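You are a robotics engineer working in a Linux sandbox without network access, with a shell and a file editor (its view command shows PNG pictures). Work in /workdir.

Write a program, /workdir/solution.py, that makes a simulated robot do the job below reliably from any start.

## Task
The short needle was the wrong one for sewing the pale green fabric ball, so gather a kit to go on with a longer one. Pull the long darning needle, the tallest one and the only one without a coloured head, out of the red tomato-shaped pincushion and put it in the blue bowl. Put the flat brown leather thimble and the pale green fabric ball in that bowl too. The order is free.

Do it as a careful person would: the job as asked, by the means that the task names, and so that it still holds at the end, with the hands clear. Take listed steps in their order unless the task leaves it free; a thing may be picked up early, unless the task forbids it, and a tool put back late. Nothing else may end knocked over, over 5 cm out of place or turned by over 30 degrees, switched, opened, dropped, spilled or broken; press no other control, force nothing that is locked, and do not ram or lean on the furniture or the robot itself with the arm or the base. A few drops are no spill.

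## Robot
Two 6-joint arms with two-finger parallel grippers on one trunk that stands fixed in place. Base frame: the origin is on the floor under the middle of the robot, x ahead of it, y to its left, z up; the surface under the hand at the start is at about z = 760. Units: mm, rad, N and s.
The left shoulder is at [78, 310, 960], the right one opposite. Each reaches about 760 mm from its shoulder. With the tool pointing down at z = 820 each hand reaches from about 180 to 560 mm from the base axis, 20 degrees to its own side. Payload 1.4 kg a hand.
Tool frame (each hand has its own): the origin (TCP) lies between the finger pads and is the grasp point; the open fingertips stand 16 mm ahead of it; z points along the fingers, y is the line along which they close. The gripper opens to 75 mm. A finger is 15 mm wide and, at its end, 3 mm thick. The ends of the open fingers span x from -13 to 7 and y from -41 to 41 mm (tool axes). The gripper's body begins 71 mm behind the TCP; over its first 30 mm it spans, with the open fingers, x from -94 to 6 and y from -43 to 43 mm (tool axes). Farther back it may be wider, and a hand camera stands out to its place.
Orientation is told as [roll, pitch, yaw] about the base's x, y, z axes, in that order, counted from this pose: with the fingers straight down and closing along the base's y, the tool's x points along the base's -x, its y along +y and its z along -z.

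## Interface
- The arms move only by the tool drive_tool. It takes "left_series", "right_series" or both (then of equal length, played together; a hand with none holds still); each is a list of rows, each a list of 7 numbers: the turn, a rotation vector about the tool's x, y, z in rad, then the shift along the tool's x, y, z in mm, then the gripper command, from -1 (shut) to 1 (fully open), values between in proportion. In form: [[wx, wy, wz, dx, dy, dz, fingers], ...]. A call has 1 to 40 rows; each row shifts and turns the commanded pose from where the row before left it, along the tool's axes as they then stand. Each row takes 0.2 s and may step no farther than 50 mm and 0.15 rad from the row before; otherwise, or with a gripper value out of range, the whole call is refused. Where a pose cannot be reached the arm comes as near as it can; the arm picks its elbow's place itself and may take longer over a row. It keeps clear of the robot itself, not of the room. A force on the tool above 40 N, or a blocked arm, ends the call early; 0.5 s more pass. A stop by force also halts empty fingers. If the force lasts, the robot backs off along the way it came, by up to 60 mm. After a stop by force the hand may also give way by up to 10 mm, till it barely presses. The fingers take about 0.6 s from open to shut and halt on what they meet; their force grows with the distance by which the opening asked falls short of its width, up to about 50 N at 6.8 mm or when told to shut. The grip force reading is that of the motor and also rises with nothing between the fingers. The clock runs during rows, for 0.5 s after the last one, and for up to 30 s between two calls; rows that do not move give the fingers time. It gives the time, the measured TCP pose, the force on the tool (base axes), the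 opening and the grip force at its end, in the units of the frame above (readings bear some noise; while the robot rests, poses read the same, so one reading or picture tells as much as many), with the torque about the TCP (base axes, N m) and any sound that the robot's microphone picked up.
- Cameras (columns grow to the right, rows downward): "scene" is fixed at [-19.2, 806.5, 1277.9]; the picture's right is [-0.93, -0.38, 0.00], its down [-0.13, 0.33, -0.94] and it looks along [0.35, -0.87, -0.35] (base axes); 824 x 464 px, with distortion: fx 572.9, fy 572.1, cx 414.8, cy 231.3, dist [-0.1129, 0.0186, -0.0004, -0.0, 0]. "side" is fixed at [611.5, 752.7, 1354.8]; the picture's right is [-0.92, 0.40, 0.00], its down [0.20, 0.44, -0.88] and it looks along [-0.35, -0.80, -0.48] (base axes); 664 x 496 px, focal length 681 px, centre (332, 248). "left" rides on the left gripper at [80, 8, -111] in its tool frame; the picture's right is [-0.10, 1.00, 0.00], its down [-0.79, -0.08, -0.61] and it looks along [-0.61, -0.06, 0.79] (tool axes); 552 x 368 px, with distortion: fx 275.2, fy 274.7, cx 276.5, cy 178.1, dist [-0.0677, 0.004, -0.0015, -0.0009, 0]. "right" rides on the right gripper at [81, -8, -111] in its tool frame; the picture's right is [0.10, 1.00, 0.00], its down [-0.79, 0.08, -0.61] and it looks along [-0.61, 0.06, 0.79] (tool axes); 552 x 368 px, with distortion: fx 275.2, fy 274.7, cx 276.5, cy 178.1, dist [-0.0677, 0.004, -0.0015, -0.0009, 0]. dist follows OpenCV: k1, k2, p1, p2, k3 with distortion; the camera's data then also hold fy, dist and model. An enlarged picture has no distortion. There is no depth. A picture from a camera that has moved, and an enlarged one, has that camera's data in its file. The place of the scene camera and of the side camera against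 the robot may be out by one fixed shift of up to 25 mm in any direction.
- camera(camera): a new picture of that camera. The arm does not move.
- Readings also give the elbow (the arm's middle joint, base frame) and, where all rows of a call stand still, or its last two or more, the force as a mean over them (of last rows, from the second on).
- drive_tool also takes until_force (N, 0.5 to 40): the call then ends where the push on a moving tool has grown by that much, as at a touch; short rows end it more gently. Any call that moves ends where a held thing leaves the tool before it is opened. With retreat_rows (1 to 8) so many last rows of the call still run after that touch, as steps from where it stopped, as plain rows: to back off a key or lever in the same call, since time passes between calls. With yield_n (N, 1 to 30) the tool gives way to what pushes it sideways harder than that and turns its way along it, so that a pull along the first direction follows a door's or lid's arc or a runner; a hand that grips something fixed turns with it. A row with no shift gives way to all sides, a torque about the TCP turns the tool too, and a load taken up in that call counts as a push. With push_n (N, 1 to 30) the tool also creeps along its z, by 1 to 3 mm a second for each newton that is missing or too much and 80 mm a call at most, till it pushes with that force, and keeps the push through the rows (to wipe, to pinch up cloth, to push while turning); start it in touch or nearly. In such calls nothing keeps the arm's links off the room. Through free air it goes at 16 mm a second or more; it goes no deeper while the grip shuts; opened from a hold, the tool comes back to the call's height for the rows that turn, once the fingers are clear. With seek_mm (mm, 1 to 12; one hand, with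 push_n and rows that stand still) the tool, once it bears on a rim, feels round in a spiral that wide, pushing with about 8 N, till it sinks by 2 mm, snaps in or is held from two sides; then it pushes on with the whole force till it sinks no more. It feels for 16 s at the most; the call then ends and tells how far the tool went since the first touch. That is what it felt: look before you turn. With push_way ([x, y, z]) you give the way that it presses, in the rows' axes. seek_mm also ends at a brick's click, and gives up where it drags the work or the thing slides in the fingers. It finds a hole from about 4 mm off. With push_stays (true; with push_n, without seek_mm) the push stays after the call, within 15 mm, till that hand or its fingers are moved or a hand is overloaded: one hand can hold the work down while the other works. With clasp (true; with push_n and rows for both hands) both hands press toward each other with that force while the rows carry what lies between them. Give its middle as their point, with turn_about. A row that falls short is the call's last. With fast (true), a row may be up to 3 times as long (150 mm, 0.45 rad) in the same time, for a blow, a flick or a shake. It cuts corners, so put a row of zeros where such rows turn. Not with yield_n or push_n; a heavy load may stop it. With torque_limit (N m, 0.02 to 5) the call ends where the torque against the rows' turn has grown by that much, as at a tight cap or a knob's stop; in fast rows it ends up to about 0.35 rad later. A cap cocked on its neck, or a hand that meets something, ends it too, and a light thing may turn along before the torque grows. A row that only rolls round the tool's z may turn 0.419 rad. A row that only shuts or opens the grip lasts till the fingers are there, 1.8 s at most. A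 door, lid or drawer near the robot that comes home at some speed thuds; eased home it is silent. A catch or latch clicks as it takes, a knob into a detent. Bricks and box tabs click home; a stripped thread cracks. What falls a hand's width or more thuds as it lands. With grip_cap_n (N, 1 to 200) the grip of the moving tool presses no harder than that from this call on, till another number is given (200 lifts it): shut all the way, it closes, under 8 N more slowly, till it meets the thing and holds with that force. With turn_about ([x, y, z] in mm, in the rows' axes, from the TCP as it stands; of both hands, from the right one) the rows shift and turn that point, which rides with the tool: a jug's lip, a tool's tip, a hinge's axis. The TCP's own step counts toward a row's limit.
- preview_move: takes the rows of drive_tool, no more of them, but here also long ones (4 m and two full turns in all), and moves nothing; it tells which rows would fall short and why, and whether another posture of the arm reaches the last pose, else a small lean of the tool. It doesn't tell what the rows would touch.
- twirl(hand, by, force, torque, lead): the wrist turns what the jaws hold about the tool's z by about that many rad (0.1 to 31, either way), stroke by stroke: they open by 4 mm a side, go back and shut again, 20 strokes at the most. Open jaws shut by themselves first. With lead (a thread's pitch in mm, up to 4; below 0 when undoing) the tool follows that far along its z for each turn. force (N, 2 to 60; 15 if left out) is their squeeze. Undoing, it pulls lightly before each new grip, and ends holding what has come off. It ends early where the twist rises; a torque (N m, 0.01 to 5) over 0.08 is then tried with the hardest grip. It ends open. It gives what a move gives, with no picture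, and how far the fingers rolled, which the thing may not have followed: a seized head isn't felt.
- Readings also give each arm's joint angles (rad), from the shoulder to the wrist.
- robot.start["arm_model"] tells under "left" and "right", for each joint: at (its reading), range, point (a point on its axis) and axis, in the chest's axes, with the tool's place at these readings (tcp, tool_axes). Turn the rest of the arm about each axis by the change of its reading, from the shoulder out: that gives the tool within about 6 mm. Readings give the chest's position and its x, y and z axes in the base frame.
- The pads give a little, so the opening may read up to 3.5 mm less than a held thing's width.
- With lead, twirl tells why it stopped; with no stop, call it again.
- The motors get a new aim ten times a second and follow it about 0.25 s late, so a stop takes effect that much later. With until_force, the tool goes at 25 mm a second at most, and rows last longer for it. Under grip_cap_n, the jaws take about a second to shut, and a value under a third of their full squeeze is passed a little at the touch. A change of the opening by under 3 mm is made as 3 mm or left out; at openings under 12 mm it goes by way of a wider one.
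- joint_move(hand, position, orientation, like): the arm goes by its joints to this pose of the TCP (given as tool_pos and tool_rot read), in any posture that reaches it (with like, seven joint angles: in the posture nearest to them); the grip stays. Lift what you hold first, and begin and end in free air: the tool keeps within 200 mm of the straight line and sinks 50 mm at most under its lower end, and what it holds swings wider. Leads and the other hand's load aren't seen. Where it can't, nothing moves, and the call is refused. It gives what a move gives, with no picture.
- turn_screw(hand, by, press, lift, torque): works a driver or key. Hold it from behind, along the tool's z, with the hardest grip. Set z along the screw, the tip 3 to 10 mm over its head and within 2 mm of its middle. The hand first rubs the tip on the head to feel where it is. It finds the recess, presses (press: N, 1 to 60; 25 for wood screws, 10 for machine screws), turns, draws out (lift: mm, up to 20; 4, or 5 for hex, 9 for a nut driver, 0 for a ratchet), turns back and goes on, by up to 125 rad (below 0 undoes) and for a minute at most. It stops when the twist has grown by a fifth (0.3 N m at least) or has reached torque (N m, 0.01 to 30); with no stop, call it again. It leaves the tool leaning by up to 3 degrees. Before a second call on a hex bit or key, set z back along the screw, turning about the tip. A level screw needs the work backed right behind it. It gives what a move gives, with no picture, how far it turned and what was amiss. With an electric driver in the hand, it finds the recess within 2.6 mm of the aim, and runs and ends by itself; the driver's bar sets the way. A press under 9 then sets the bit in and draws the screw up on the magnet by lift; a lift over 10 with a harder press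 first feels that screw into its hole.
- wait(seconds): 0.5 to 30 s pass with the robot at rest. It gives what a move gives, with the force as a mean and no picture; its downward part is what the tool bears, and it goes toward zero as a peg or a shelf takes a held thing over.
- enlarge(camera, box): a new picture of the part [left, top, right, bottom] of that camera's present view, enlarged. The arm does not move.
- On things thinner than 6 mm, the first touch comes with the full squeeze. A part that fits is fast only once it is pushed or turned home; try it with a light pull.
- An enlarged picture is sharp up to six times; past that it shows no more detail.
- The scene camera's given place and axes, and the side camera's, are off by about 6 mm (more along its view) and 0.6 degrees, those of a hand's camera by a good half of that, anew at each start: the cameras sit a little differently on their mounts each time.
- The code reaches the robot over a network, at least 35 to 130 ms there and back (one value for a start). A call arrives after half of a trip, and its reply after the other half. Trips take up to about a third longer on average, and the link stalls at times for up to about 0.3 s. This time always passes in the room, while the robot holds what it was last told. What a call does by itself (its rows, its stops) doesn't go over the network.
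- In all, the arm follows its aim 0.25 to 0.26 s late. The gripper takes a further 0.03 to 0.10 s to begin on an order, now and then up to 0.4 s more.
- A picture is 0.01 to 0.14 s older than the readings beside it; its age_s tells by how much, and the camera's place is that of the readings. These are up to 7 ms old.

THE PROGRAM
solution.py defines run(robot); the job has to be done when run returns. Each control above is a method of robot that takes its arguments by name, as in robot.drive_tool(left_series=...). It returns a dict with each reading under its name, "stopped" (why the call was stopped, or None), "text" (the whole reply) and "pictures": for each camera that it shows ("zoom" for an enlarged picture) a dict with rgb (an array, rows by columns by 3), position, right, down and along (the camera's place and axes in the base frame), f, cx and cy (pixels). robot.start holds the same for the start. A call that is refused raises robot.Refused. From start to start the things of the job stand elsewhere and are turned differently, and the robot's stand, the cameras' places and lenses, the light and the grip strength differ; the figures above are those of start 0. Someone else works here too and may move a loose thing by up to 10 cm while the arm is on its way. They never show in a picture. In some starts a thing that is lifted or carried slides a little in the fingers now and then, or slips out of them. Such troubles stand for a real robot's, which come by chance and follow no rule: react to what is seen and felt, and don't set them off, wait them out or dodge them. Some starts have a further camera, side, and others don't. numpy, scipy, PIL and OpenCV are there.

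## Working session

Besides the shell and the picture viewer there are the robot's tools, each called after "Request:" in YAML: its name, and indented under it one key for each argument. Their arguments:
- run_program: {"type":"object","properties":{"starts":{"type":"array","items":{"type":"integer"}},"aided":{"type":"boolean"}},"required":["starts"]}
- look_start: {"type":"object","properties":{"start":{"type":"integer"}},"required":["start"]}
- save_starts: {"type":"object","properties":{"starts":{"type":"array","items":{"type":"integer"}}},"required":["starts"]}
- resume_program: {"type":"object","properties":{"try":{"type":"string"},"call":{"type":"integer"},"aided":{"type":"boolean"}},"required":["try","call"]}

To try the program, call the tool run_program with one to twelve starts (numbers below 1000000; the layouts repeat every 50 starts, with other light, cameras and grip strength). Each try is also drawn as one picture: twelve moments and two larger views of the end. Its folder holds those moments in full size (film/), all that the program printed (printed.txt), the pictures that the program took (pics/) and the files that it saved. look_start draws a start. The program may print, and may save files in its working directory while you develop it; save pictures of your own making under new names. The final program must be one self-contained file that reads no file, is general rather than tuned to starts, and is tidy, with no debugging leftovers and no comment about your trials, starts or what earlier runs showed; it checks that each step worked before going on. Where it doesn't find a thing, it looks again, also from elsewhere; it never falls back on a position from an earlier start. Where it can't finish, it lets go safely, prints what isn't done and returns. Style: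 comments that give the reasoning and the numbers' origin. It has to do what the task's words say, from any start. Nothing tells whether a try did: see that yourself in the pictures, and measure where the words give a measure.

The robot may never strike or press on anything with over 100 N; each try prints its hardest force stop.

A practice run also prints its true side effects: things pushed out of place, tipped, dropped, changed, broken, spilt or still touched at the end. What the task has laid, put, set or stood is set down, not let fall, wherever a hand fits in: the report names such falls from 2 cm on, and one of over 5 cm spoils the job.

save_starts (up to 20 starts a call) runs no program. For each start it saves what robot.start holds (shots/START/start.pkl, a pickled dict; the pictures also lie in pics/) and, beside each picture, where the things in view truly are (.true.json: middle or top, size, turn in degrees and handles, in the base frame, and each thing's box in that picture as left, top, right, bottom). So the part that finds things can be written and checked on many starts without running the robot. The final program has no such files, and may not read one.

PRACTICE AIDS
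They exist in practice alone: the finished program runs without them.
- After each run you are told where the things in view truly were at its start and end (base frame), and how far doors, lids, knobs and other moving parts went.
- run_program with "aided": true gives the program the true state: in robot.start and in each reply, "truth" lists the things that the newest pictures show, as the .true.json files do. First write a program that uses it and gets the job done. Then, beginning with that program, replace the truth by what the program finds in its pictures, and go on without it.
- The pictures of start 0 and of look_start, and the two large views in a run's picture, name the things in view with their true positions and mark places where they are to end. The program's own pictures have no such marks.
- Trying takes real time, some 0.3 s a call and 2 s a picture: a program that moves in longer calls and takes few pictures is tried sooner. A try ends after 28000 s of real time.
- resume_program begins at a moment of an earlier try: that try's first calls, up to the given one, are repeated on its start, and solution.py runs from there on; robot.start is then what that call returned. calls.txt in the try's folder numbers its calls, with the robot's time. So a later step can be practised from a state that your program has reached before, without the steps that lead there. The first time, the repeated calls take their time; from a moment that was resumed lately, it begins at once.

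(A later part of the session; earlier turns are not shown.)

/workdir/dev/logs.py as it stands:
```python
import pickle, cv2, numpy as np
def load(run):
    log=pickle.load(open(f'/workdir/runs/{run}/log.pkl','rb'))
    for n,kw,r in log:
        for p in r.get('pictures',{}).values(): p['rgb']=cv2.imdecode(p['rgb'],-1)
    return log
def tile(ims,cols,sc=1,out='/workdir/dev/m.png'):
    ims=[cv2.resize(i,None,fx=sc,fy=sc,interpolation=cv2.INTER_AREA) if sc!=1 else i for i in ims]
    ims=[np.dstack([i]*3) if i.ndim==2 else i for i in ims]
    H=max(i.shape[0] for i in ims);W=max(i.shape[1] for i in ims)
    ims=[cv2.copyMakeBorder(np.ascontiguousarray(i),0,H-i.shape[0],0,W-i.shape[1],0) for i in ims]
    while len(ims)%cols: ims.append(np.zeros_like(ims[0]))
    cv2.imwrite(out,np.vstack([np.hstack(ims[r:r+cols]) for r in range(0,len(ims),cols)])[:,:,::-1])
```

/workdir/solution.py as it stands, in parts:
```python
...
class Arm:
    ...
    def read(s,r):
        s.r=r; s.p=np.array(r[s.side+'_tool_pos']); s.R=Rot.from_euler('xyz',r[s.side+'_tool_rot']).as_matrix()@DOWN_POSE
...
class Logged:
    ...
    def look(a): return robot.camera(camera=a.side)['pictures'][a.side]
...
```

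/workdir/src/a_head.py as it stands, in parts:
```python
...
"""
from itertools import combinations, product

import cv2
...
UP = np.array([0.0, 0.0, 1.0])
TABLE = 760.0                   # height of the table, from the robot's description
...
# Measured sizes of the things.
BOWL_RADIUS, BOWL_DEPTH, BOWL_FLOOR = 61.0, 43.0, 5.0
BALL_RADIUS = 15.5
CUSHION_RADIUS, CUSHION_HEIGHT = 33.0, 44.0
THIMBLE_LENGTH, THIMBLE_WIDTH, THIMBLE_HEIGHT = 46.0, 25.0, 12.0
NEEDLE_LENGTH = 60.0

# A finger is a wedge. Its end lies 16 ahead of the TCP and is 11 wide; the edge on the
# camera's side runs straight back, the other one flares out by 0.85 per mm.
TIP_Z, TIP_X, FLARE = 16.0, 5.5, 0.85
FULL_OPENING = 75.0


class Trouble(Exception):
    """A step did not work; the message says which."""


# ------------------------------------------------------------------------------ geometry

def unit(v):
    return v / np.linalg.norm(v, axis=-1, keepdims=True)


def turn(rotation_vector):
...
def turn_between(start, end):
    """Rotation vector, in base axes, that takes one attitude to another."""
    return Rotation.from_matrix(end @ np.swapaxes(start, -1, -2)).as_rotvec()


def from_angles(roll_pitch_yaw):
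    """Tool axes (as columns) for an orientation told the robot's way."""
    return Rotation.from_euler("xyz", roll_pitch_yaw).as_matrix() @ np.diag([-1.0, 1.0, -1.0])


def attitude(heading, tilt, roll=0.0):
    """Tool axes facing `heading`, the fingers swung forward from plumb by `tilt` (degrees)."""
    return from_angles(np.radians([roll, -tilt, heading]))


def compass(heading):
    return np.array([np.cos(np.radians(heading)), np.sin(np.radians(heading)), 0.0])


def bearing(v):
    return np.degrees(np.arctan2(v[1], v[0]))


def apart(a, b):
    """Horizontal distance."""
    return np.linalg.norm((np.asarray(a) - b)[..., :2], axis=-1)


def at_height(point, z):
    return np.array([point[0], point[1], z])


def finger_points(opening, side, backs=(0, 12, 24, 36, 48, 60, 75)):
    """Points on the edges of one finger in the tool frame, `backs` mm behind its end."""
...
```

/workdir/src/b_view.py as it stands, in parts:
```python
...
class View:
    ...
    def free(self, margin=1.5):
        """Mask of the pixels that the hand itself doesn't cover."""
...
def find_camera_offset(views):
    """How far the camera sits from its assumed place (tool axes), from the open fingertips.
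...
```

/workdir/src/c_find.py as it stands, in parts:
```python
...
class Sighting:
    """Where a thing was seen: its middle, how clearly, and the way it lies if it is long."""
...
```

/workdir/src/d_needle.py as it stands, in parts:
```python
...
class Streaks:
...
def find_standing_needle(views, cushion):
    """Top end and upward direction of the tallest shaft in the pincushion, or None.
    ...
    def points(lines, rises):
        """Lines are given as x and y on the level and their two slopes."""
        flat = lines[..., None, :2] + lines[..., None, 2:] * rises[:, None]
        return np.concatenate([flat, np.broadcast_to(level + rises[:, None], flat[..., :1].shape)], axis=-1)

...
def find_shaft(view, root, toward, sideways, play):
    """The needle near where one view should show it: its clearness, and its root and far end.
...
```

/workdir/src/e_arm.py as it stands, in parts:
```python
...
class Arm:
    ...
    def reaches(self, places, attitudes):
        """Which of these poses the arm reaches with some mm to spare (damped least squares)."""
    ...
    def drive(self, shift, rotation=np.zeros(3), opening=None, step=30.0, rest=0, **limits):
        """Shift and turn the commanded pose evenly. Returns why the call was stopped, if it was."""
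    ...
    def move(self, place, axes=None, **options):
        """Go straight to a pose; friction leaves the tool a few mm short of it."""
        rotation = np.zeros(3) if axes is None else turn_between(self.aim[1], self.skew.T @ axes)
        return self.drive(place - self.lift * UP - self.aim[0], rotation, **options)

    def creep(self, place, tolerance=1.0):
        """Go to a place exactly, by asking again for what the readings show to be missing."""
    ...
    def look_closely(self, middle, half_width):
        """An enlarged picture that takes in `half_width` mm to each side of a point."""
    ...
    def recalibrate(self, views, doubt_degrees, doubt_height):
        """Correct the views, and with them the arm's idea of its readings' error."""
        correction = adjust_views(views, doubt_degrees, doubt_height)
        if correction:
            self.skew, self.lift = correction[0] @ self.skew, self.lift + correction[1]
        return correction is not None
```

View /workdir/dev/m.png

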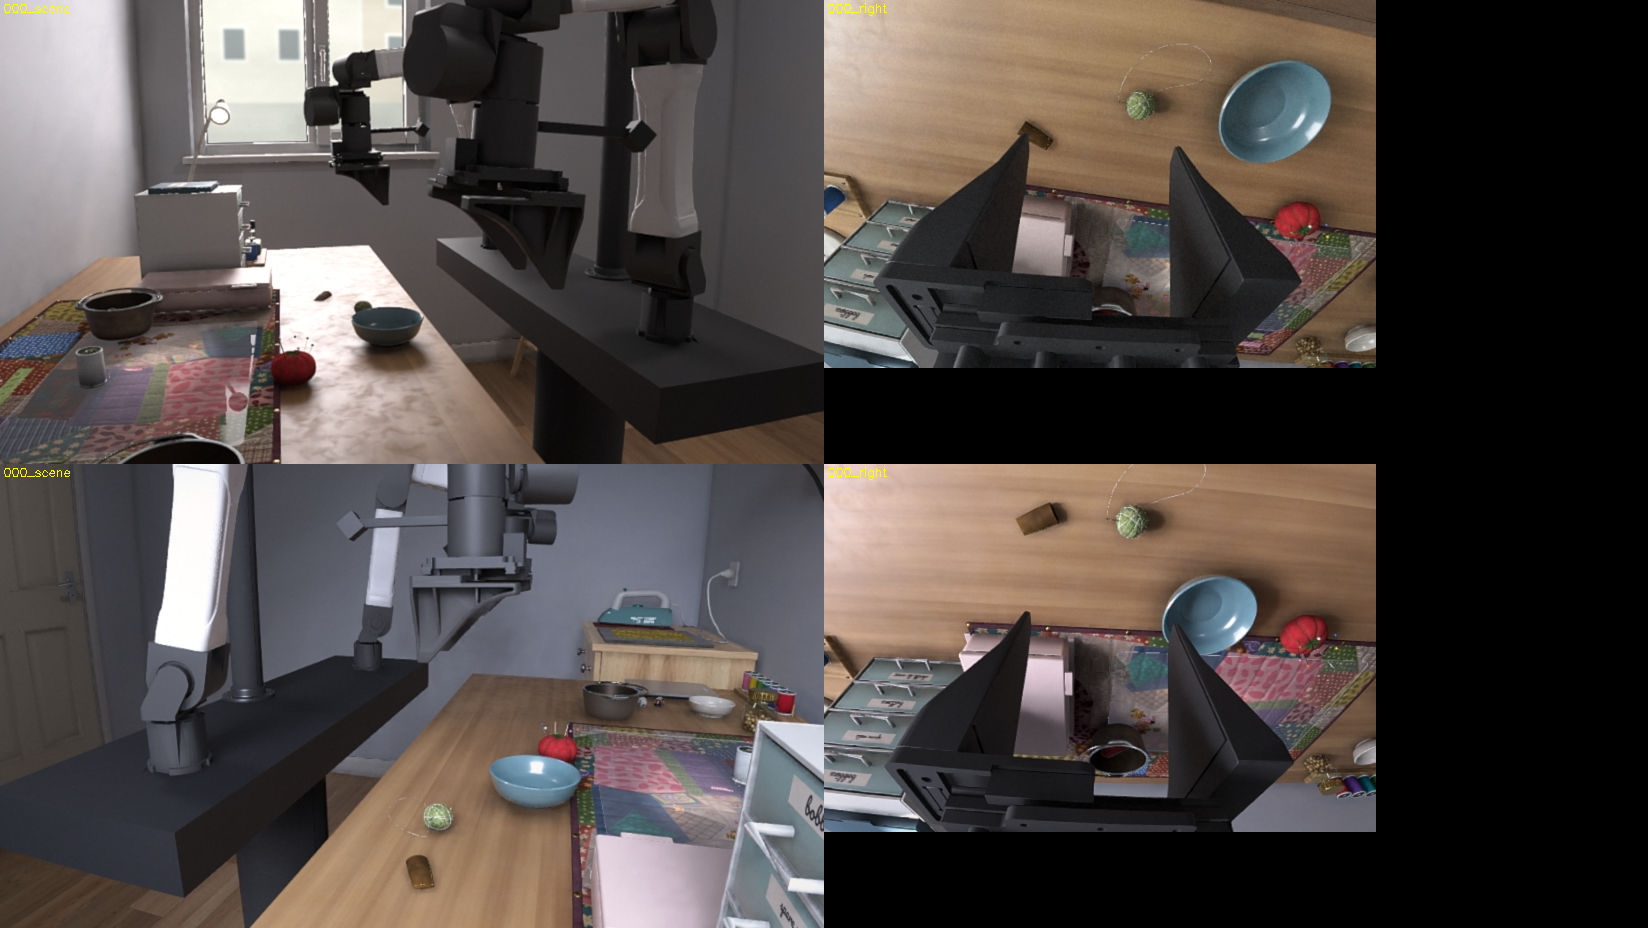

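```bash
cd /workdir; cat > src/f_plan.py <<'E'

# ------------------------------------------------------------------------------ planning poses

def hand_points(opening):
    """Points on the outside of the fingers, the gripper's body and the camera (tool frame)."""
    body = list(product((6, -44, -94), (-43, 0, 43), (-71, -101)))
    camera = list(product((60, 105), (-30, 30), (-90, -130)))
    return np.vstack([finger_points(opening, 1), finger_points(opening, -1), body, camera])


def relief(things, points, margin):
    """Height of the table, or of the things on it widened by `margin`, under each point."""
    heights = np.full(points.shape[:-1], TABLE)
    for name, thing in things.items():
        distance = apart(points, thing.place)
        if name == "bowl":
            radius, top = BOWL_RADIUS, TABLE + np.interp(distance + margin, *BOWL_SECTION)
        else:
            radius, top = BULK[name][0], thing.place[2] + BULK[name][1]
        heights = np.where(distance < radius + margin, np.maximum(heights, top), heights)
    return heights


def lowest_poses(things, spots, attitudes, points, margin=4.0):
    """For each attitude, the TCP over its spot at which the first of the tool's points lands."""
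    placed = spots[:, None] + points @ attitudes.transpose(0, 2, 1)
    return spots + (relief(things, placed, margin) - placed[..., 2]).max(axis=1, keepdims=True) * UP


def cheapest_reachable(arm, places, attitudes, costs, hover):
    """The cheapest pose that the arm reaches both as it is and `hover` (a vector) from it."""
    order = np.argsort(costs)
    order = order[np.isfinite(costs[order])]
    for first in range(0, len(order), 200):
        batch = order[first:first + 200]
        fine = arm.reaches(places[batch], attitudes[batch]) & arm.reaches(places[batch] + hover, attitudes[batch])
        if fine.any():
            return places[batch[fine][0]], attitudes[batch[fine][0]]
    return None


def plan_look(arm, place, height):
    """A pose from which a place shows in the part of the picture that the fingers leave free."""
    heading, tilts = arm.facing(place), np.array([15, 10, 20, 5, 25, 0, 30, 35, 40, 45, 50])
    # The middle of that part lies 8 degrees nearer than the fingers' own direction.
    backs = 10 + np.maximum(tilts - 20, 0) * 2.5
    places = at_height(place, TABLE + height) - backs[:, None] * compass(heading)
    return cheapest_reachable(arm, places, attitude(heading, tilts), np.arange(len(tilts)), 0.0)


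def plan_pick(arm, name, thing, others):
    """The pose for taking a thing off the table, its fingertips level and clear of the others."""
    facing = arm.facing(thing.place)
    swings, tilts = np.mgrid[-110:111:5, 0:46:5].reshape(2, -1)
    askew = np.abs((facing + swings - thing.heading + 90) % 180 - 90) * (name != "ball")
    attitudes = attitude(facing + swings, tilts)
    spots = thing.place - attitudes @ GRIPS[name].hold
    hand = hand_points(GRIPS[name].opening)
    places = lowest_poses({}, spots, attitudes, hand)
    in_the_way = lowest_poses(others, spots, attitudes, hand)[:, 2] - places[:, 2]
    # Tilted by 20 degrees the wedge of a finger stands upright, which takes the least room.
    costs = np.abs(tilts - 20) + 0.15 * np.abs(swings) + 2 * askew + 10 * in_the_way
    return cheapest_reachable(arm, places, attitudes, np.where(askew < 30, costs, np.inf), CARRY * UP)


def plan_needle_grip(arm, top, up, things):
    """The pose with the needle's top flat between the pads and the fingers across it.

    The more the needle stands off from the fingers, the flatter it can be laid down later.
    """
    swings, angles = np.mgrid[-60:61:10, 20:61:5].reshape(2, -1)
    ahead = compass(arm.facing(top) + swings)
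    ahead = unit(ahead - (ahead @ up)[:, None] * up)
    cos, sin = np.cos(np.radians(angles))[:, None], np.sin(np.radians(angles))[:, None]
    x, z = -sin * up - cos * ahead, -cos * up + sin * ahead
    attitudes = np.stack([x, np.cross(z, x), z], axis=-1)
    places = top - NEEDLE_OVERLAP * up - attitudes @ GRIPS["needle"].hold
    tilts = np.degrees(np.arccos(-z[:, 2]))
    clear = lowest_poses(things, places, attitudes, hand_points(GRIPS["needle"].opening), 10)[:, 2] < places[:, 2]
    # Beyond 45 degrees of tilt the camera hangs as low as the fingertips.
    costs = np.where(clear & (tilts < 45), -angles + 0.2 * np.abs(swings) + 0.5 * tilts, np.inf)
    return cheapest_reachable(arm, places, attitudes, costs, PULL * up)


def plan_set_down(arm, outline, middle, things):
    """The pose that brings a held outline lowest near `middle`, with room to open the fingers."""
    facing = arm.facing(middle)
    swings, tilts, rolls = np.mgrid[-110:111:10, -20:51:10, -30:31:10].reshape(3, -1)
    shifts = np.vstack([np.zeros(3), *(r * compass(np.arange(0, 360, 45)) for r in (10, 20))])
    attitudes = np.repeat(attitude(facing + swings, tilts, rolls), len(shifts), axis=0)
    held = outline.mean(axis=0)
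    spots = middle + np.tile(shifts, (len(swings), 1)) - attitudes @ held
    places = lowest_poses(things, spots, attitudes, np.vstack([outline, hand_points(arm.width + LET_GO)]))
    turns = np.degrees(np.linalg.norm(turn_between(arm.R, attitudes), axis=1))
    slants = np.degrees(np.arccos(-attitudes[:, 2, 2]))
    costs = (places + attitudes @ held)[:, 2] + 0.04 * turns + 0.1 * np.maximum(slants - 25, 0)
    return cheapest_reachable(arm, places, attitudes, np.where(turns < 150, costs, np.inf), CARRY * UP)
E
python3 - <<'E'
s=open('/workdir/src/a_head.py').read()
s=s.replace('''from itertools import combinations, product
''','''from collections import namedtuple
from itertools import combinations, product
''')
s=s.replace('''BOWL_RADIUS, BOWL_DEPTH, BOWL_FLOOR = 61.0, 43.0, 5.0
''','''BOWL_RADIUS, BOWL_DEPTH = 61.0, 43.0
BOWL_SECTION = (27, 36, 45, 53, 58), (5, 9, 17, 29, BOWL_DEPTH)     # inside: radius, height
''')
s=s.replace('''NEEDLE_LENGTH = 60.0
''','''NEEDLE_LENGTH = 60.0
# What the hand keeps clear of: a radius, and the top over the thing's middle (pins included).
BULK = {"ball": (17, 16), "thimble": (17, 6), "pincushion": (36, 39)}
''')
s=s.replace('''FULL_OPENING = 75.0
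''','''FULL_OPENING = 75.0

# How each thing is taken: the opening (about 10 to spare on each side), the point of the tool
# frame that goes to the thing's middle, the squeeze in N, and the widths that mean a good hold.
Grip = namedtuple("Grip", "opening hold force widths")
GRIPS = {"needle": Grip(18.0, np.array([0.0, 0.0, 7.0]), 200, (-1, 3)),
         "thimble": Grip(46.0, np.array([-1.0, 0.0, 10.0]), 20, (12, 31)),
         "ball": Grip(54.0, np.array([-4.0, 0.0, 3.0]), 20, (18, 37))}
NEEDLE_OVERLAP = 8.0    # of its top beyond the middle of the pads; the fingers then clear the pins
PULL = 55.0             # frees the needle (some 20 in the cushion) and lifts its point over the pins
CARRY = 60.0            # lifts a thing over the bowl's rim with room for the arm's sag
LET_GO = 12.0           # how far the fingers open to release a thing
''')
s=s.replace('''    return from_angles(np.radians([roll, -tilt, heading]))''','''    return from_angles(np.radians(np.stack(np.broadcast_arrays(roll, -tilt, heading), axis=-1)))''')
s=s.replace('''    return np.array([np.cos(np.radians(heading)), np.sin(np.radians(heading)), 0.0])''','''    angle = np.radians(heading)
    return np.stack([np.cos(angle), np.sin(angle), 0 * angle], axis=-1)''')
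open('/workdir/src/a_head.py','w').write(s)
E
cat > src/g_job.py <<'E'

# ------------------------------------------------------------------------------ the job

# Places to look from, for the left hand (the right one mirrors them): x, y, z, heading, tilt.
# The first three face the quilt alike and lie well apart, as the calibration needs.
SURVEY = (300, 170, 1000, -10, 10), (380, 150, 970, -10, 25), (350, 40, 980, -20, 20)
SEARCH = (240, 190, 950, -10, 0), (260, 30, 950, -35, 0), (320, 320, 950, 0, 10), \
    (430, 240, 930, 0, 25), (430, 60, 930, -25, 30)
PARK = 270, 400, 990, 0, 0
TRAVEL = TABLE + 115    # an empty hand at this height clears all things, the needle too (80)
CLEARLY = 0.35          # a finder's score for a thing seen from close by; look-alikes stay below
ATTEMPTS = 5


def best_sightings(name, views):
    """Different places where the views show a thing, the best agreed first."""
    seen = [[s for s in FINDERS[name](view) if s.score > 0.08] for view in views]

    def agreement(sighting):
        return sighting.score * (1 + sighting.whole) + sum(
            max((s.score for s in others if apart(s.place, sighting.place) < 20), default=0) for others in seen)

    best = []
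    for sighting in sorted(sum(seen, []), key=agreement, reverse=True):
        if all(apart(sighting.place, other.place) > 40 for other in best):
            best.append(sighting)
    return best


class Job:
    def __init__(self, robot):
        self.arms = [Arm(robot, side) for side in ("left", "right")]
        self.things = {}        # the latest sighting of each thing, by name

    # -------------------------------------------------------------------------- getting about

    def travel(self, arm, place, axes, opening=FULL_OPENING):
        """Move an empty hand, first up if it is down among the things."""
        if arm.p[2] < TRAVEL - 15:
            arm.move(at_height(arm.p, TRAVEL))
        stopped = arm.move(place, axes, opening=opening)
        if stopped:
            raise Trouble(f"the {arm.side} arm was stopped on its way: {stopped}")

    def visit(self, arm, x, y, z, heading, tilt):
        self.travel(arm, np.array([x, y * arm.outward, z]), attitude(heading * arm.outward, tilt))

    def park(self, arm):
        if not arm.parked:
            self.visit(arm, *PARK)
            arm.parked = True

    def take_turn(self, arm):
        """Make way for this arm, and calibrate it if it has not worked yet."""
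        for other in self.arms:
            if other is not arm:
                self.park(other)
        if not arm.calibrated:
            self.survey(arm, SURVEY)

    def survey(self, arm, outlooks):
        """Look from these places and note where the things seem to be; returns the views."""
        views = []
        for outlook in outlooks:
            self.visit(arm, *outlook)
            views.append(arm.look())
        if not arm.calibrated:
            offset = find_camera_offset(views)
            note("camera offset", offset)
            if offset is not None:
                arm.camera_place = arm.camera_place + offset
                for view in views:
                    view.eye = view.eye + view.tool @ offset
            ok = arm.recalibrate(views, doubt_degrees=4, doubt_height=8)
            note("skew", arm.side, ok, np.degrees(turn_between(np.eye(3), arm.skew)), arm.lift)
            arm.calibrated = True
        for name in FINDERS:
            found = best_sightings(name, views)
            note("survey", name, [(s.place, s.score) for s in found[:3]])
            if found and found[0].score > 0.6 and name not in self.things:
                self.things[name] = found[0]
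        return views

    def arms_for(self, *places):
        """The arms, the one with the shorter way to the farthest of these places first."""
        return sorted(self.arms, key=lambda arm: max(apart(place, arm.pivots[0]) for place in places))

    # -------------------------------------------------------------------------- finding

    def sight(self, arm, name, near, within):
        """Take a picture from where the hand is, and note the thing if it shows clearly near a place."""
        found = [s for s in best_sightings(name, [arm.look()]) if apart(s.place, near) < within]
        note("sight", name, [(s.place, s.score, s.heading, s.whole) for s in found[:3]])
        if not found or found[0].score < CLEARLY:
            return None
        self.things[name] = found[0]
        return found[0]

    def inspect(self, arm, name, place):
        """Look at a place from close above, and once more if the thing lies to one side."""
        for _ in range(3):
            pose = plan_look(arm, place, TRAVEL - TABLE + 15)
            if pose is None:
                return None
            self.take_turn(arm)
            self.travel(arm, *pose)
            thing = self.sight(arm, name, place, 130)
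            if thing is None or (thing.whole and apart(thing.place, place) < 35):
                return thing
            place = thing.place
        return thing

    def leads(self, name, arms):
        """Places worth a close look: where the thing was last, then what ever wider searches show."""
        self.take_turn(arms[0])
        if name in self.things:
            yield self.things.pop(name).place
        for outlooks, arm in product((SURVEY, SEARCH), arms):
            self.take_turn(arm)
            yield from (s.place for s in best_sightings(name, self.survey(arm, outlooks))[:2])

    def locate(self, name, side):
        """Find a thing and leave the handier arm over it; the search starts on the given side."""
        for place in self.leads(name, sorted(self.arms, key=lambda arm: arm.side != side)):
            places = [place] + [self.things["bowl"].place for _ in range("bowl" in self.things)]
            arm = self.arms_for(*places)[0]
            if self.inspect(arm, name, place):
                return arm
            self.things.pop(name, None)
        raise Trouble(f"the {name} is nowhere to be seen")

    def others(self, name):
        return {other: thing for other, thing in self.things.items() if other != name}

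    # -------------------------------------------------------------------------- taking

    def pick_up(self, arm, name):
        """Take the thimble or the ball off the table; returns its outline in the tool frame."""
        grip = GRIPS[name]
        for _ in range(4):
            thing = self.things[name]
            pose = plan_pick(arm, name, thing, self.others(name))
            if pose is None:
                raise Trouble(f"the {name} is out of reach")
            if arm.p[2] > TRAVEL - 15:
                self.travel(arm, at_height(pose[0], TRAVEL - 10), pose[1])
            arm.move(pose[0] + CARRY * UP, pose[1], step=15)
            # Seen with the hand already turned, the readings' error drops out of the aim.
            seen = self.sight(arm, name, thing.place, 130)
            if seen is None:
                raise Trouble(f"the {name} is no longer where it was")
            turned = abs((seen.heading - thing.heading + 90) % 180 - 90)
            if seen.whole and apart(seen.place, thing.place) < 15 and turned < 15:
                break
        place = pose[0] + (seen.place - thing.place)
        arm.move(place + 30 * UP, opening=grip.opening, step=10)
        arm.drive(place + 12 * UP - arm.p, step=6)
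        note("above", name, arm.p - place)
        stopped = arm.drive(place - 8 * UP - arm.p, step=3, until_force=6)
        note("touch", name, arm.p - place, stopped)
        arm.grip(0.0, grip.force)
        note("grip", name, arm.width, arm.p - place)
        outline = (outline_of(name, seen) - place) @ arm.R
        stopped = arm.drive(CARRY * UP + (place - arm.aim[0] - arm.lift * UP) * UP, step=10)
        note("lifted", name, arm.width, stopped)
        if not grip.widths[0] < arm.width < grip.widths[1]:
            raise Trouble(f"the fingers did not get the {name}")
        del self.things[name]
        return outline

    def measure_needle(self, arm):
        """The standing needle's top and direction, from enlarged pictures taken 50 mm apart."""
        cushion = self.things["pincushion"].place
        heading = arm.facing(cushion)
        axes = attitude(heading, 30)
        views = []
        for aside in (50, 0, -50):
            self.travel(arm, at_height(cushion, TRAVEL + 10) - 10 * compass(heading) + aside * compass(heading + 90), axes)
            views.append(arm.look_closely(cushion + 30 * UP, 70))
        ok = arm.recalibrate(views, doubt_degrees=2, doubt_height=6)
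        note("skew", arm.side, ok, np.degrees(turn_between(np.eye(3), arm.skew)), arm.lift)
        return find_standing_needle(views, cushion)

    def pull_needle(self, arm):
        """Draw the needle out along its own line; returns its outline in the tool frame."""
        needle = self.measure_needle(arm)
        note("needle", needle)
        if needle is None:
            raise Trouble("the pictures show no needle in the pincushion")
        top, up = needle
        pose = plan_needle_grip(arm, top, up, self.others("pincushion"))
        if pose is None:
            raise Trouble("the needle is out of reach")
        place, axes = pose
        self.travel(arm, place + PULL * up, axes, GRIPS["needle"].opening)
        arm.move(place + 28 * up, step=6)
        view = arm.look_closely(top - 5 * up, 45)
        clearness, end = find_shaft(view, top - 28 * up, top - 4 * up, view.axes[:, 0], play=10)
        note("shaft", clearness, (end - top) @ axes, "tilt", np.degrees(np.arccos(-axes[2, 2])), bearing(axes[:, 2]))
        if clearness < 0.5 or np.linalg.norm(end - top) > 14:
            raise Trouble("the needle is no longer where it was")
        place, top = place + end - top, end
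        arm.drive(place + 8 * up - arm.p, step=6)
        stopped = arm.creep(place)
        note("at needle", (arm.p - place) @ axes, stopped)
        arm.grip(0.0, GRIPS["needle"].force)
        outline = (top - np.linspace(0, NEEDLE_LENGTH, 7)[:, None] * up - arm.p) @ arm.R * [1, 0, 1]
        stopped = arm.drive(PULL * up, step=5)
        note("pulled", (arm.p - place - PULL * up) @ axes, stopped)
        if not self.needle_in_hand(arm, outline):
            raise Trouble("the needle did not come out")
        return outline

    def needle_in_hand(self, arm, outline):
        """The fingers read shut with or without a needle, so only a picture can tell."""
        needle = arm.p + outline @ arm.R.T
        view = arm.look_closely(needle[4], 45)
        clearness, end = find_shaft(view, needle[2], needle[5], arm.R[:, 1], play=3)
        note("in hand", clearness, (end - needle[-1]) @ arm.R)
        return clearness > 0.5

    # -------------------------------------------------------------------------- putting

    def carry(self, arm, name, place, axes=None, **options):
        stopped = arm.move(place, axes, **options)
        if stopped or not GRIPS[name].widths[0] < arm.width < GRIPS[name].widths[1]:
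            raise Trouble(f"carrying the {name}: {stopped or 'it left the fingers'}")

    def put_in_bowl(self, arm, name, outline):
        for _ in range(4):
            bowl = self.things["bowl"]
            pose = plan_set_down(arm, outline, bowl.place, self.things)
            if pose is None:
                raise Trouble("the bowl is out of reach")
            place, axes = pose
            lowest = (np.vstack([outline, hand_points(arm.width)]) @ axes[2]).min()
            self.carry(arm, name, at_height(place, TABLE + CARRY - lowest), axes, step=20)
            seen = self.sight(arm, "bowl", bowl.place, 130)
            if seen is None:
                raise Trouble("the bowl is no longer where it was")
            if seen.whole and apart(seen.place, bowl.place) < 20:
                break
        place = place + (seen.place - bowl.place)
        note("set down", name, place - seen.place, "middle z", (place + axes @ outline.mean(axis=0))[2], "axes z", axes[:, 2], "x", axes[:, 0])
        self.carry(arm, name, place + 30 * UP, step=8)
        arm.drive(place + 15 * UP - arm.p, step=5)
        stopped = arm.drive(place + 1 * UP - arm.p, step=3, until_force=6)
        note("down", name, arm.p - place, stopped, arm.width)
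        arm.grip(arm.width + LET_GO + 2)
        arm.move(arm.p + CARRY * UP, step=10)

    # -------------------------------------------------------------------------- the whole

    def bring(self, name):
        if name == "needle":
            arm = self.locate("pincushion", "left")
            outline = self.pull_needle(arm)
        else:
            arm = self.locate(name, "right")
            outline = self.pick_up(arm, name)
        self.put_in_bowl(arm, name, outline)
        self.inspect(arm, "bowl", self.things["bowl"].place)
        arm.look_closely(self.things["bowl"].place - 30 * UP, 85)
        if name != "needle":
            self.sight(arm, name, self.things["bowl"].place, 60)


def outline_of(name, thing):
    """Points on the underside and the top of a thing as it lies."""
    if name == "ball":
        return thing.place + BALL_RADIUS * unit(np.array([d for d in product((-1.0, 0, 1), repeat=3) if any(d)]))
    along, across = compass(thing.heading), compass(thing.heading + 90)
    return thing.place + np.array([a * THIMBLE_LENGTH * along + b * THIMBLE_WIDTH * across + c * THIMBLE_HEIGHT * UP
                                   for a, b, c in product((-0.5, 0, 0.5), (-0.4, 0.4), (-0.5, 0.5))])


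def run(robot):
    job = Job(robot)
    for name in ("needle", "thimble", "ball"):
        try:
            job.bring(name)
        except Trouble as trouble:
            print(f"Not done: {name}: {trouble}.")
    for arm in job.arms:
        job.park(arm)
E
cat > dev/tail.py <<'E'


# ---- dev only
import pickle, time, traceback
np.set_printoptions(suppress=True, precision=1, linewidth=220)
NOTES = []
def _fmt(a):
    if isinstance(a, (float, np.floating)): return f"{a:.2f}"
    if isinstance(a, (list, tuple)): return "(" + " ".join(_fmt(x) for x in a) + ")"
    return str(a)
def note(*a): NOTES.append(f"[{len(LOG[0].log) - 1}] " + " ".join(_fmt(x) for x in a))
LOG = []
class Logged:
    def __init__(s, robot): s._r = robot; s.start = robot.start; s.Refused = robot.Refused; s.log = [('start', {}, s.pack(robot.start))]
    def pack(s, r):
        r = dict(r); r['pictures'] = {k: {**v, 'rgb': cv2.imencode('.png', v['rgb'])[1]} for k, v in r.get('pictures', {}).items()}; return r
    def __getattr__(s, n):
        def f(**kw):
            r = getattr(s._r, n)(**kw); s.log.append((n, kw, s.pack(r)))
            if r.get('stopped') or any('out of reach' in k for k in r): note('!!', r.get('stopped'), [k for k in r if 'out of reach' in k])
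            ex = [k for k in r if 'sound' in k or 'hear' in k]
            if ex: note('sound', [r[k] for k in ex])
            return r
        return f
_run, _View = run, View
VIEWS = []
class View(_View):
    def __init__(s, picture, arm):
        super().__init__(picture, arm)
        if picture is not arm.first_picture: VIEWS.append((len(LOG[0].log) - 1, {k: v for k, v in s.__dict__.items() if k != 'rgb'}))
def run(robot):
    LOG[:] = [Logged(robot)]; NOTES.clear(); VIEWS.clear()
    try: _run(LOG[0])
    except Exception:
        print(traceback.format_exc()[-700:]); raise
    finally:
        pickle.dump(LOG[0].log, open('log.pkl', 'wb')); pickle.dump(VIEWS, open('views.pkl', 'wb')); open('notes.txt', 'w').write("\n".join(NOTES) + "\n")
E
cat > dev/build.sh <<'E'
#!/bin/bash
# build.sh dev|final
cd /workdir
if [ "$1" = final ]; then cat src/[a-z]_*.py | grep -v '^ *note(' > solution.py; else cat src/[a-z]_*.py dev/tail.py > solution.py; fi
python3 -c "import ast;ast.parse(open('solution.py').read())" && wc -l solution.py
E
chmod +x dev/build.sh; dev/build.sh dev
cat > dev/t_plan.py <<'E'
import sys,time; sys.path.insert(0,'dev')
from logs import *
import glob
for f in sorted(glob.glob('src/[a-z]_*.py')): exec(open(f).read())
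np.set_printoptions(suppress=True,precision=2,linewidth=200)
log=load('006_start1')
class R: start=log[0][2]
L,Rr=Arm(R,'left'),Arm(R,'right')
up=np.array([.19,.28,.94])
for P,W in (((470,150),(335,-7)),((570,150),(529,4)),((570,100),(439,-66)),((470,200),(327,133))):
    things={'bowl':Sighting(np.r_[W,803.],1)}
    top=np.r_[P,840.]+[19,28,0];t=time.time()
    p,A=plan_needle_grip(L,top,up,things)
    outline=(top-np.linspace(0,60,7)[:,None]*up-p)@A
    print('grip',p-top,'tilt',np.degrees(np.arccos(-A[2,2])).round(),'head',bearing(A[:,2]).round(),'ang',np.degrees(np.arccos(-up@A[:,2])).round(),'low',(p+hand_points(18)@A.T)[:,2].min().round(1),end=' | ')
    L.reading=p,A;L.width=0;things['pincushion']=Sighting(np.r_[P,782.],1)
    p,A2=plan_set_down(L,outline,things['bowl'].place,things)
    o=p+outline@A2.T
    print('set',o[0]-np.r_[W,765],o[-1]-np.r_[W,765],'z',A2[:,2],'turn',np.degrees(np.linalg.norm(turn_between(A,A2))).round(),round(time.time()-t,1))
E
python3 dev/t_plan.py
```

```text
1066 solution.py
grip [-6.29 -3.34 -2.52] tilt 44.0 head 13.0 ang 60.0 low 820.1 | set [23.91 14.85 22.74] [-23.91 -14.85   2.29] z [-0.15 -0.09 -0.98] turn 54.0 0.5
grip [-6.15 -3.61 -2.46] tilt 44.0 head 17.0 ang 60.0 low 820.2 | set [11.65 33.32 29.46] [-11.65 -13.32   0.  ] z [ 0.15 -0.09 -0.98] turn 48.0 0.3
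grip [-6.38 -3.13 -2.56] tilt 45.0 head 10.0 ang 60.0 low 820.0 | set [11.45 25.71 22.74] [-11.45 -25.71   2.29] z [-0.07 -0.16 -0.98] turn 66.0 0.3
grip [-5.97 -3.94 -2.4 ] tilt 43.0 head 21.0 ang 60.0 low 820.4 | set [22.19 17.31 22.73] [-22.19 -17.31   2.29] z [-0.14 -0.11 -0.98] turn 53.0 0.3<string>:95: RuntimeWarning: invalid value encountered in arccos
```

```bash
cd /workdir; sed -i 's/slants = np.degrees(np.arccos(-attitudes\[:, 2, 2\]))/slants = np.degrees(np.arccos(np.minimum(-attitudes[:, 2, 2], 1)))/' src/f_plan.py; dev/build.sh dev; wc -l src/*
```

```text
1066 solution.py
  103 src/a_head.py
  175 src/b_view.py
  156 src/c_find.py
   92 src/d_needle.py
  121 src/e_arm.py
   97 src/f_plan.py
  285 src/g_job.py
 1029 total
```

Request:
run_program:
  starts: [0]
  aided: true

```text
start 0: the program ran to its end; ended at 113 s after 86 calls; force stops 0; side effects: none; picture: runs/007_start0/film.png
truly, at the start (base frame, mm): scrap bowl middle [335.0, -7.0, 782.0], turned -139.0 degrees; leather thimble middle [412.0, -169.0, 766.0], turned -18.0 degrees; fabric ball middle [330.0, -130.0, 775.0], turned -90.0 degrees; pot of finished beads middle [580.0, 465.0, 790.0], turned 10.0 degrees; finished fabric bead middle [580.0, 436.0, 777.0], turned -90.0 degrees; finished fabric bead middle [580.0, 465.0, 777.0], turned -90.0 degrees; finished fabric bead middle [580.0, 493.0, 777.0], turned -90.0 degrees; finished fabric bead middle [605.0, 451.0, 777.0], turned -90.0 degrees; bail of the pot of finished beads middle [630.0, 474.0, 822.0], turned to -0.0 degrees (shut 0.0, open 165.0); finished fabric bead middle [605.0, 479.0, 777.0], turned -90.0 degrees; sewing box lid middle [641.0, -281.0, 813.0], turned to -0.0 degrees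 (shut 0.0, open 93.0); pincushion middle [470.0, 150.0, 782.0], turned 90.0 degrees; sewing box middle [642.0, -281.0, 785.0], turned -91.0 degrees; stray fabric scrap middle [634.0, -9.0, 766.0], its own corners [[628.0, 5.0, 766.0], [627.0, -17.0, 766.0], [639.0, -18.0, 766.0], [640.0, -7.0, 766.0]], 100% lying open
truly, at the end (base frame, mm): long darning needle middle [332.0, -4.0, 767.0], turned -149.0 degrees; scrap bowl middle [335.0, -7.0, 782.0], turned -139.0 degrees; leather thimble middle [341.0, -4.0, 774.0], turned -23.0 degrees; fabric ball middle [314.0, -20.0, 784.0], turned -4.0 degrees; pot of finished beads middle [580.0, 465.0, 790.0], turned 10.0 degrees; pincushion middle [467.0, 154.0, 782.0], turned 92.0 degrees; glass-headed pin middle [465.0, 131.0, 802.0], turned 84.0 degrees; finished fabric bead middle [580.0, 436.0, 777.0], turned -90.0 degrees; finished fabric bead middle [580.0, 465.0, 777.0], turned -90.0 degrees; finished fabric bead middle [605.0, 451.0, 777.0], turned -90.0 degrees; bail of the pot of finished beads middle [630.0, 474.0, 822.0], turned to -0.0 degrees (shut 0.0, open 165.0); finished fabric bead middle [605.0, 479.0, 777.0], turned -90.0 degrees; top drawer of the notions chest middle [681.0, -460.0, 945.0], slid to 0.0 (shut 0.0, open 140.0); threaded needle middle [322.0, -26.0, 787.0], turned 167.0 degrees; sewing box lid middle [641.0, -281.0, 813.0], turned to -0.0 degrees (shut 0.0, open 93.0); second drawer of the notions chest middle [681.0, -460.0, 889.0], slid to 0.0 (shut 0.0, open 140.0)
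truly, parts that move: bail of the pot of finished beads turns from 0 (shut) to 165 (open) degrees: -0 at the start, -0 to -0 on the way, -0 at the end; sewing box lid turns from 0 (shut) to 93 (open) degrees: -0 at the start, -0 to -0 on the way, -0 at the end; top drawer of the notions chest slides from 0 (shut) to 140 (open) mm: 0 at the start, 0 to 0 on the way, 0 at the end; second drawer of the notions chest slides from 0 (shut) to 140 (open) mm: 0 at the start, 0 to 0 on the way, 0 at the end; lid of the recipe box turns from 0 (shut) to 110 (open) degrees: -0 at the start, -0 to -0 on the way, -0 at the end; third drawer of the notions chest slides from 0 (shut) to 140 (open) mm: 0 at the start, 0 to 0 on the way, 0 at the end
```

```bash
cd /workdir; cat runs/007_start0/notes.txt; cat > dev/pics.py <<'E'
import sys; sys.path.insert(0,'dev')
from logs import *
run=sys.argv[1]; log=load(run)
want=[int(a) for a in sys.argv[4:]]
ims=[]
for i,(n,k,r) in enumerate(log):
    if i and r['pictures'] and (not want or i in want):
        im=np.ascontiguousarray(list(r['pictures'].values())[0]['rgb']); cv2.putText(im,str(i),(5,25),0,0.9,(255,255,0),2); ims.append(im)
tile(ims,int(sys.argv[2]),float(sys.argv[3]))
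E
python3 dev/pics.py 007_start0 5 0.6
```

```text
[7] camera offset [ 1.2 -3.7  0.4]
[7] skew left True [-2.9  0.1  1.5] 1.60
[7] survey ball (([ 336.3 -131.1  775.5] 1.11))
[7] survey pincushion (([471.1 152.3 782. ] 1.18))
[7] survey thimble (([ 415.  -162.3  766. ] 0.85) ([ 333.8 -114.8  766. ] 0.54))
[7] survey bowl (([338.2  -4.5 803. ] 1.20) ([521.   -8.2 803. ] 0.13))
[9] sight pincushion (([469.4 149.8 782. ] 1.12 0.00 True))
[15] skew left True [-2.6  0.1  0.8] 0.43
[15] needle ([489.2 178.2 839.5] [0.2 0.3 0.9])
[18] shaft 0.95 [ 1.  -1.8  0.5] tilt 42.43 12.75
[20] at needle [0.4 0.1 0.5] None
[22] pulled [10.9  4.1  7.2] None
[23] in hand 0.97 [-1.3  0.6 -0.8]
[25] sight bowl (([332.5  -7.3 803. ] 1.20 0.00 True))
[25] set down needle [ 18.   11.5 -11.4] middle z 777.54 axes z [-0.1 -0.1 -1. ] x [-0.8 -0.5  0.2]
[28] !! stopped in row 5 (left hand): the force on the tool changed by as much as was asked; the commanded pose now lies on the row's line, as far along as the tool got ()
[28] down needle [-0.4 -0.6  3.9] stopped in row 5 (left hand): the force on the tool changed by as much as was asked; the commanded pose now lies on the row's line, as far along as the tool got 0.00
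[33] sight bowl (([340.   -8.8 803. ] 1.20 0.00 True))
[41] camera offset [ 5.3 -0.6  0.6]
[41] skew right True [-1.9  0.6 -1.4] 1.53
[41] survey ball (([ 331.2 -125.8  775.5] 1.14))
[41] survey pincushion (([469.1 163.2 782. ] 0.99))
[41] survey thimble (([ 409.7 -161.   766. ] 0.95))
[41] survey bowl (([335.3  -0.5 803. ] 1.17) ([514.9 -44.5 803. ] 0.11) ([440.3 111.8 803. ] 0.09))
[43] sight thimble (([ 411.7 -162.3  766. ] 0.47 157.97 True))
[46] sight thimble (([ 409. -159.  766.] 0.48 158.23 True))
[48] above thimble [ 0.6  0.5 11.9]
[49] !! stopped in row 6 (right hand): the force on the tool changed by as much as was asked; the commanded pose now lies on the row's line, as far along as the tool got ()
[49] touch thimble [0.5 0.4 3.9] stopped in row 6 (right hand): the force on the tool changed by as much as was asked; the commanded pose now lies on the row's line, as far along as the tool got
[50] grip thimble 18.80 [-1.4  0.3  3.8]
[51] lifted thimble 18.80 None
[53] sight bowl (([331.9   0.4 803. ] 0.91 0.00 True))
[53] set down thimble [ -4.    1.7 -20. ] middle z 772.02 axes z [ 0.3 -0.1 -0.9] x [-0.9  0.4 -0.3]
[56] !! stopped in row 6 (right hand): the force on the tool changed by as much as was asked; the commanded pose now lies on the row's line, as far along as the tool got ()
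[56] down thimble [-0.9  1.3  7.2] stopped in row 6 (right hand): the force on the tool changed by as much as was asked; the commanded pose now lies on the row's line, as far along as the tool got 18.80
[61] sight bowl (([334.6   4.5 803. ] 1.10 0.00 True))
[63] sight thimble (([341.5   3.6 766. ] 1.11 154.88 True))
[65] sight ball (([ 332.7 -123.7  775.5] 1.10 0.00 True))
[68] sight ball (([ 331.3 -121.9  775.5] 0.94 0.00 True))
[70] above ball [-1.3 -1.2 12.6]
[71] !! stopped in row 5 (right hand): the force on the tool changed by as much as was asked; the commanded pose now lies on the row's line, as far along as the tool got ()
[71] touch ball [ 0.1 -0.3  5.2] stopped in row 5 (right hand): the force on the tool changed by as much as was asked; the commanded pose now lies on the row's line, as far along as the tool got
[72] grip ball 24.50 [-1. -0.  5.]
[73] lifted ball 23.90 None
[75] sight bowl (([338.6  12.7 803. ] 0.75 0.00 True) ([451.1 -46.6 803. ] 0.13 0.00 False))
[75] set down ball [-17.5 -17.8 -17.9] middle z 784.53 axes z [ 0.3  0.4 -0.9] x [-0.6 -0.6 -0.5]
[78] !! stopped in row 2 (right hand): the force on the tool changed by as much as was asked; the commanded pose now lies on the row's line, as far along as the tool got ()
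[78] down ball [ 1.7  3.2 18. ] stopped in row 2 (right hand): the force on the tool changed by as much as was asked; the commanded pose now lies on the row's line, as far along as the tool got 23.90
[83] sight bowl (([332.8   5.  803. ] 1.12 0.00 True))
[85] sight ball (([313.   -4.9 775.5] 0.23 0.00 True))
```

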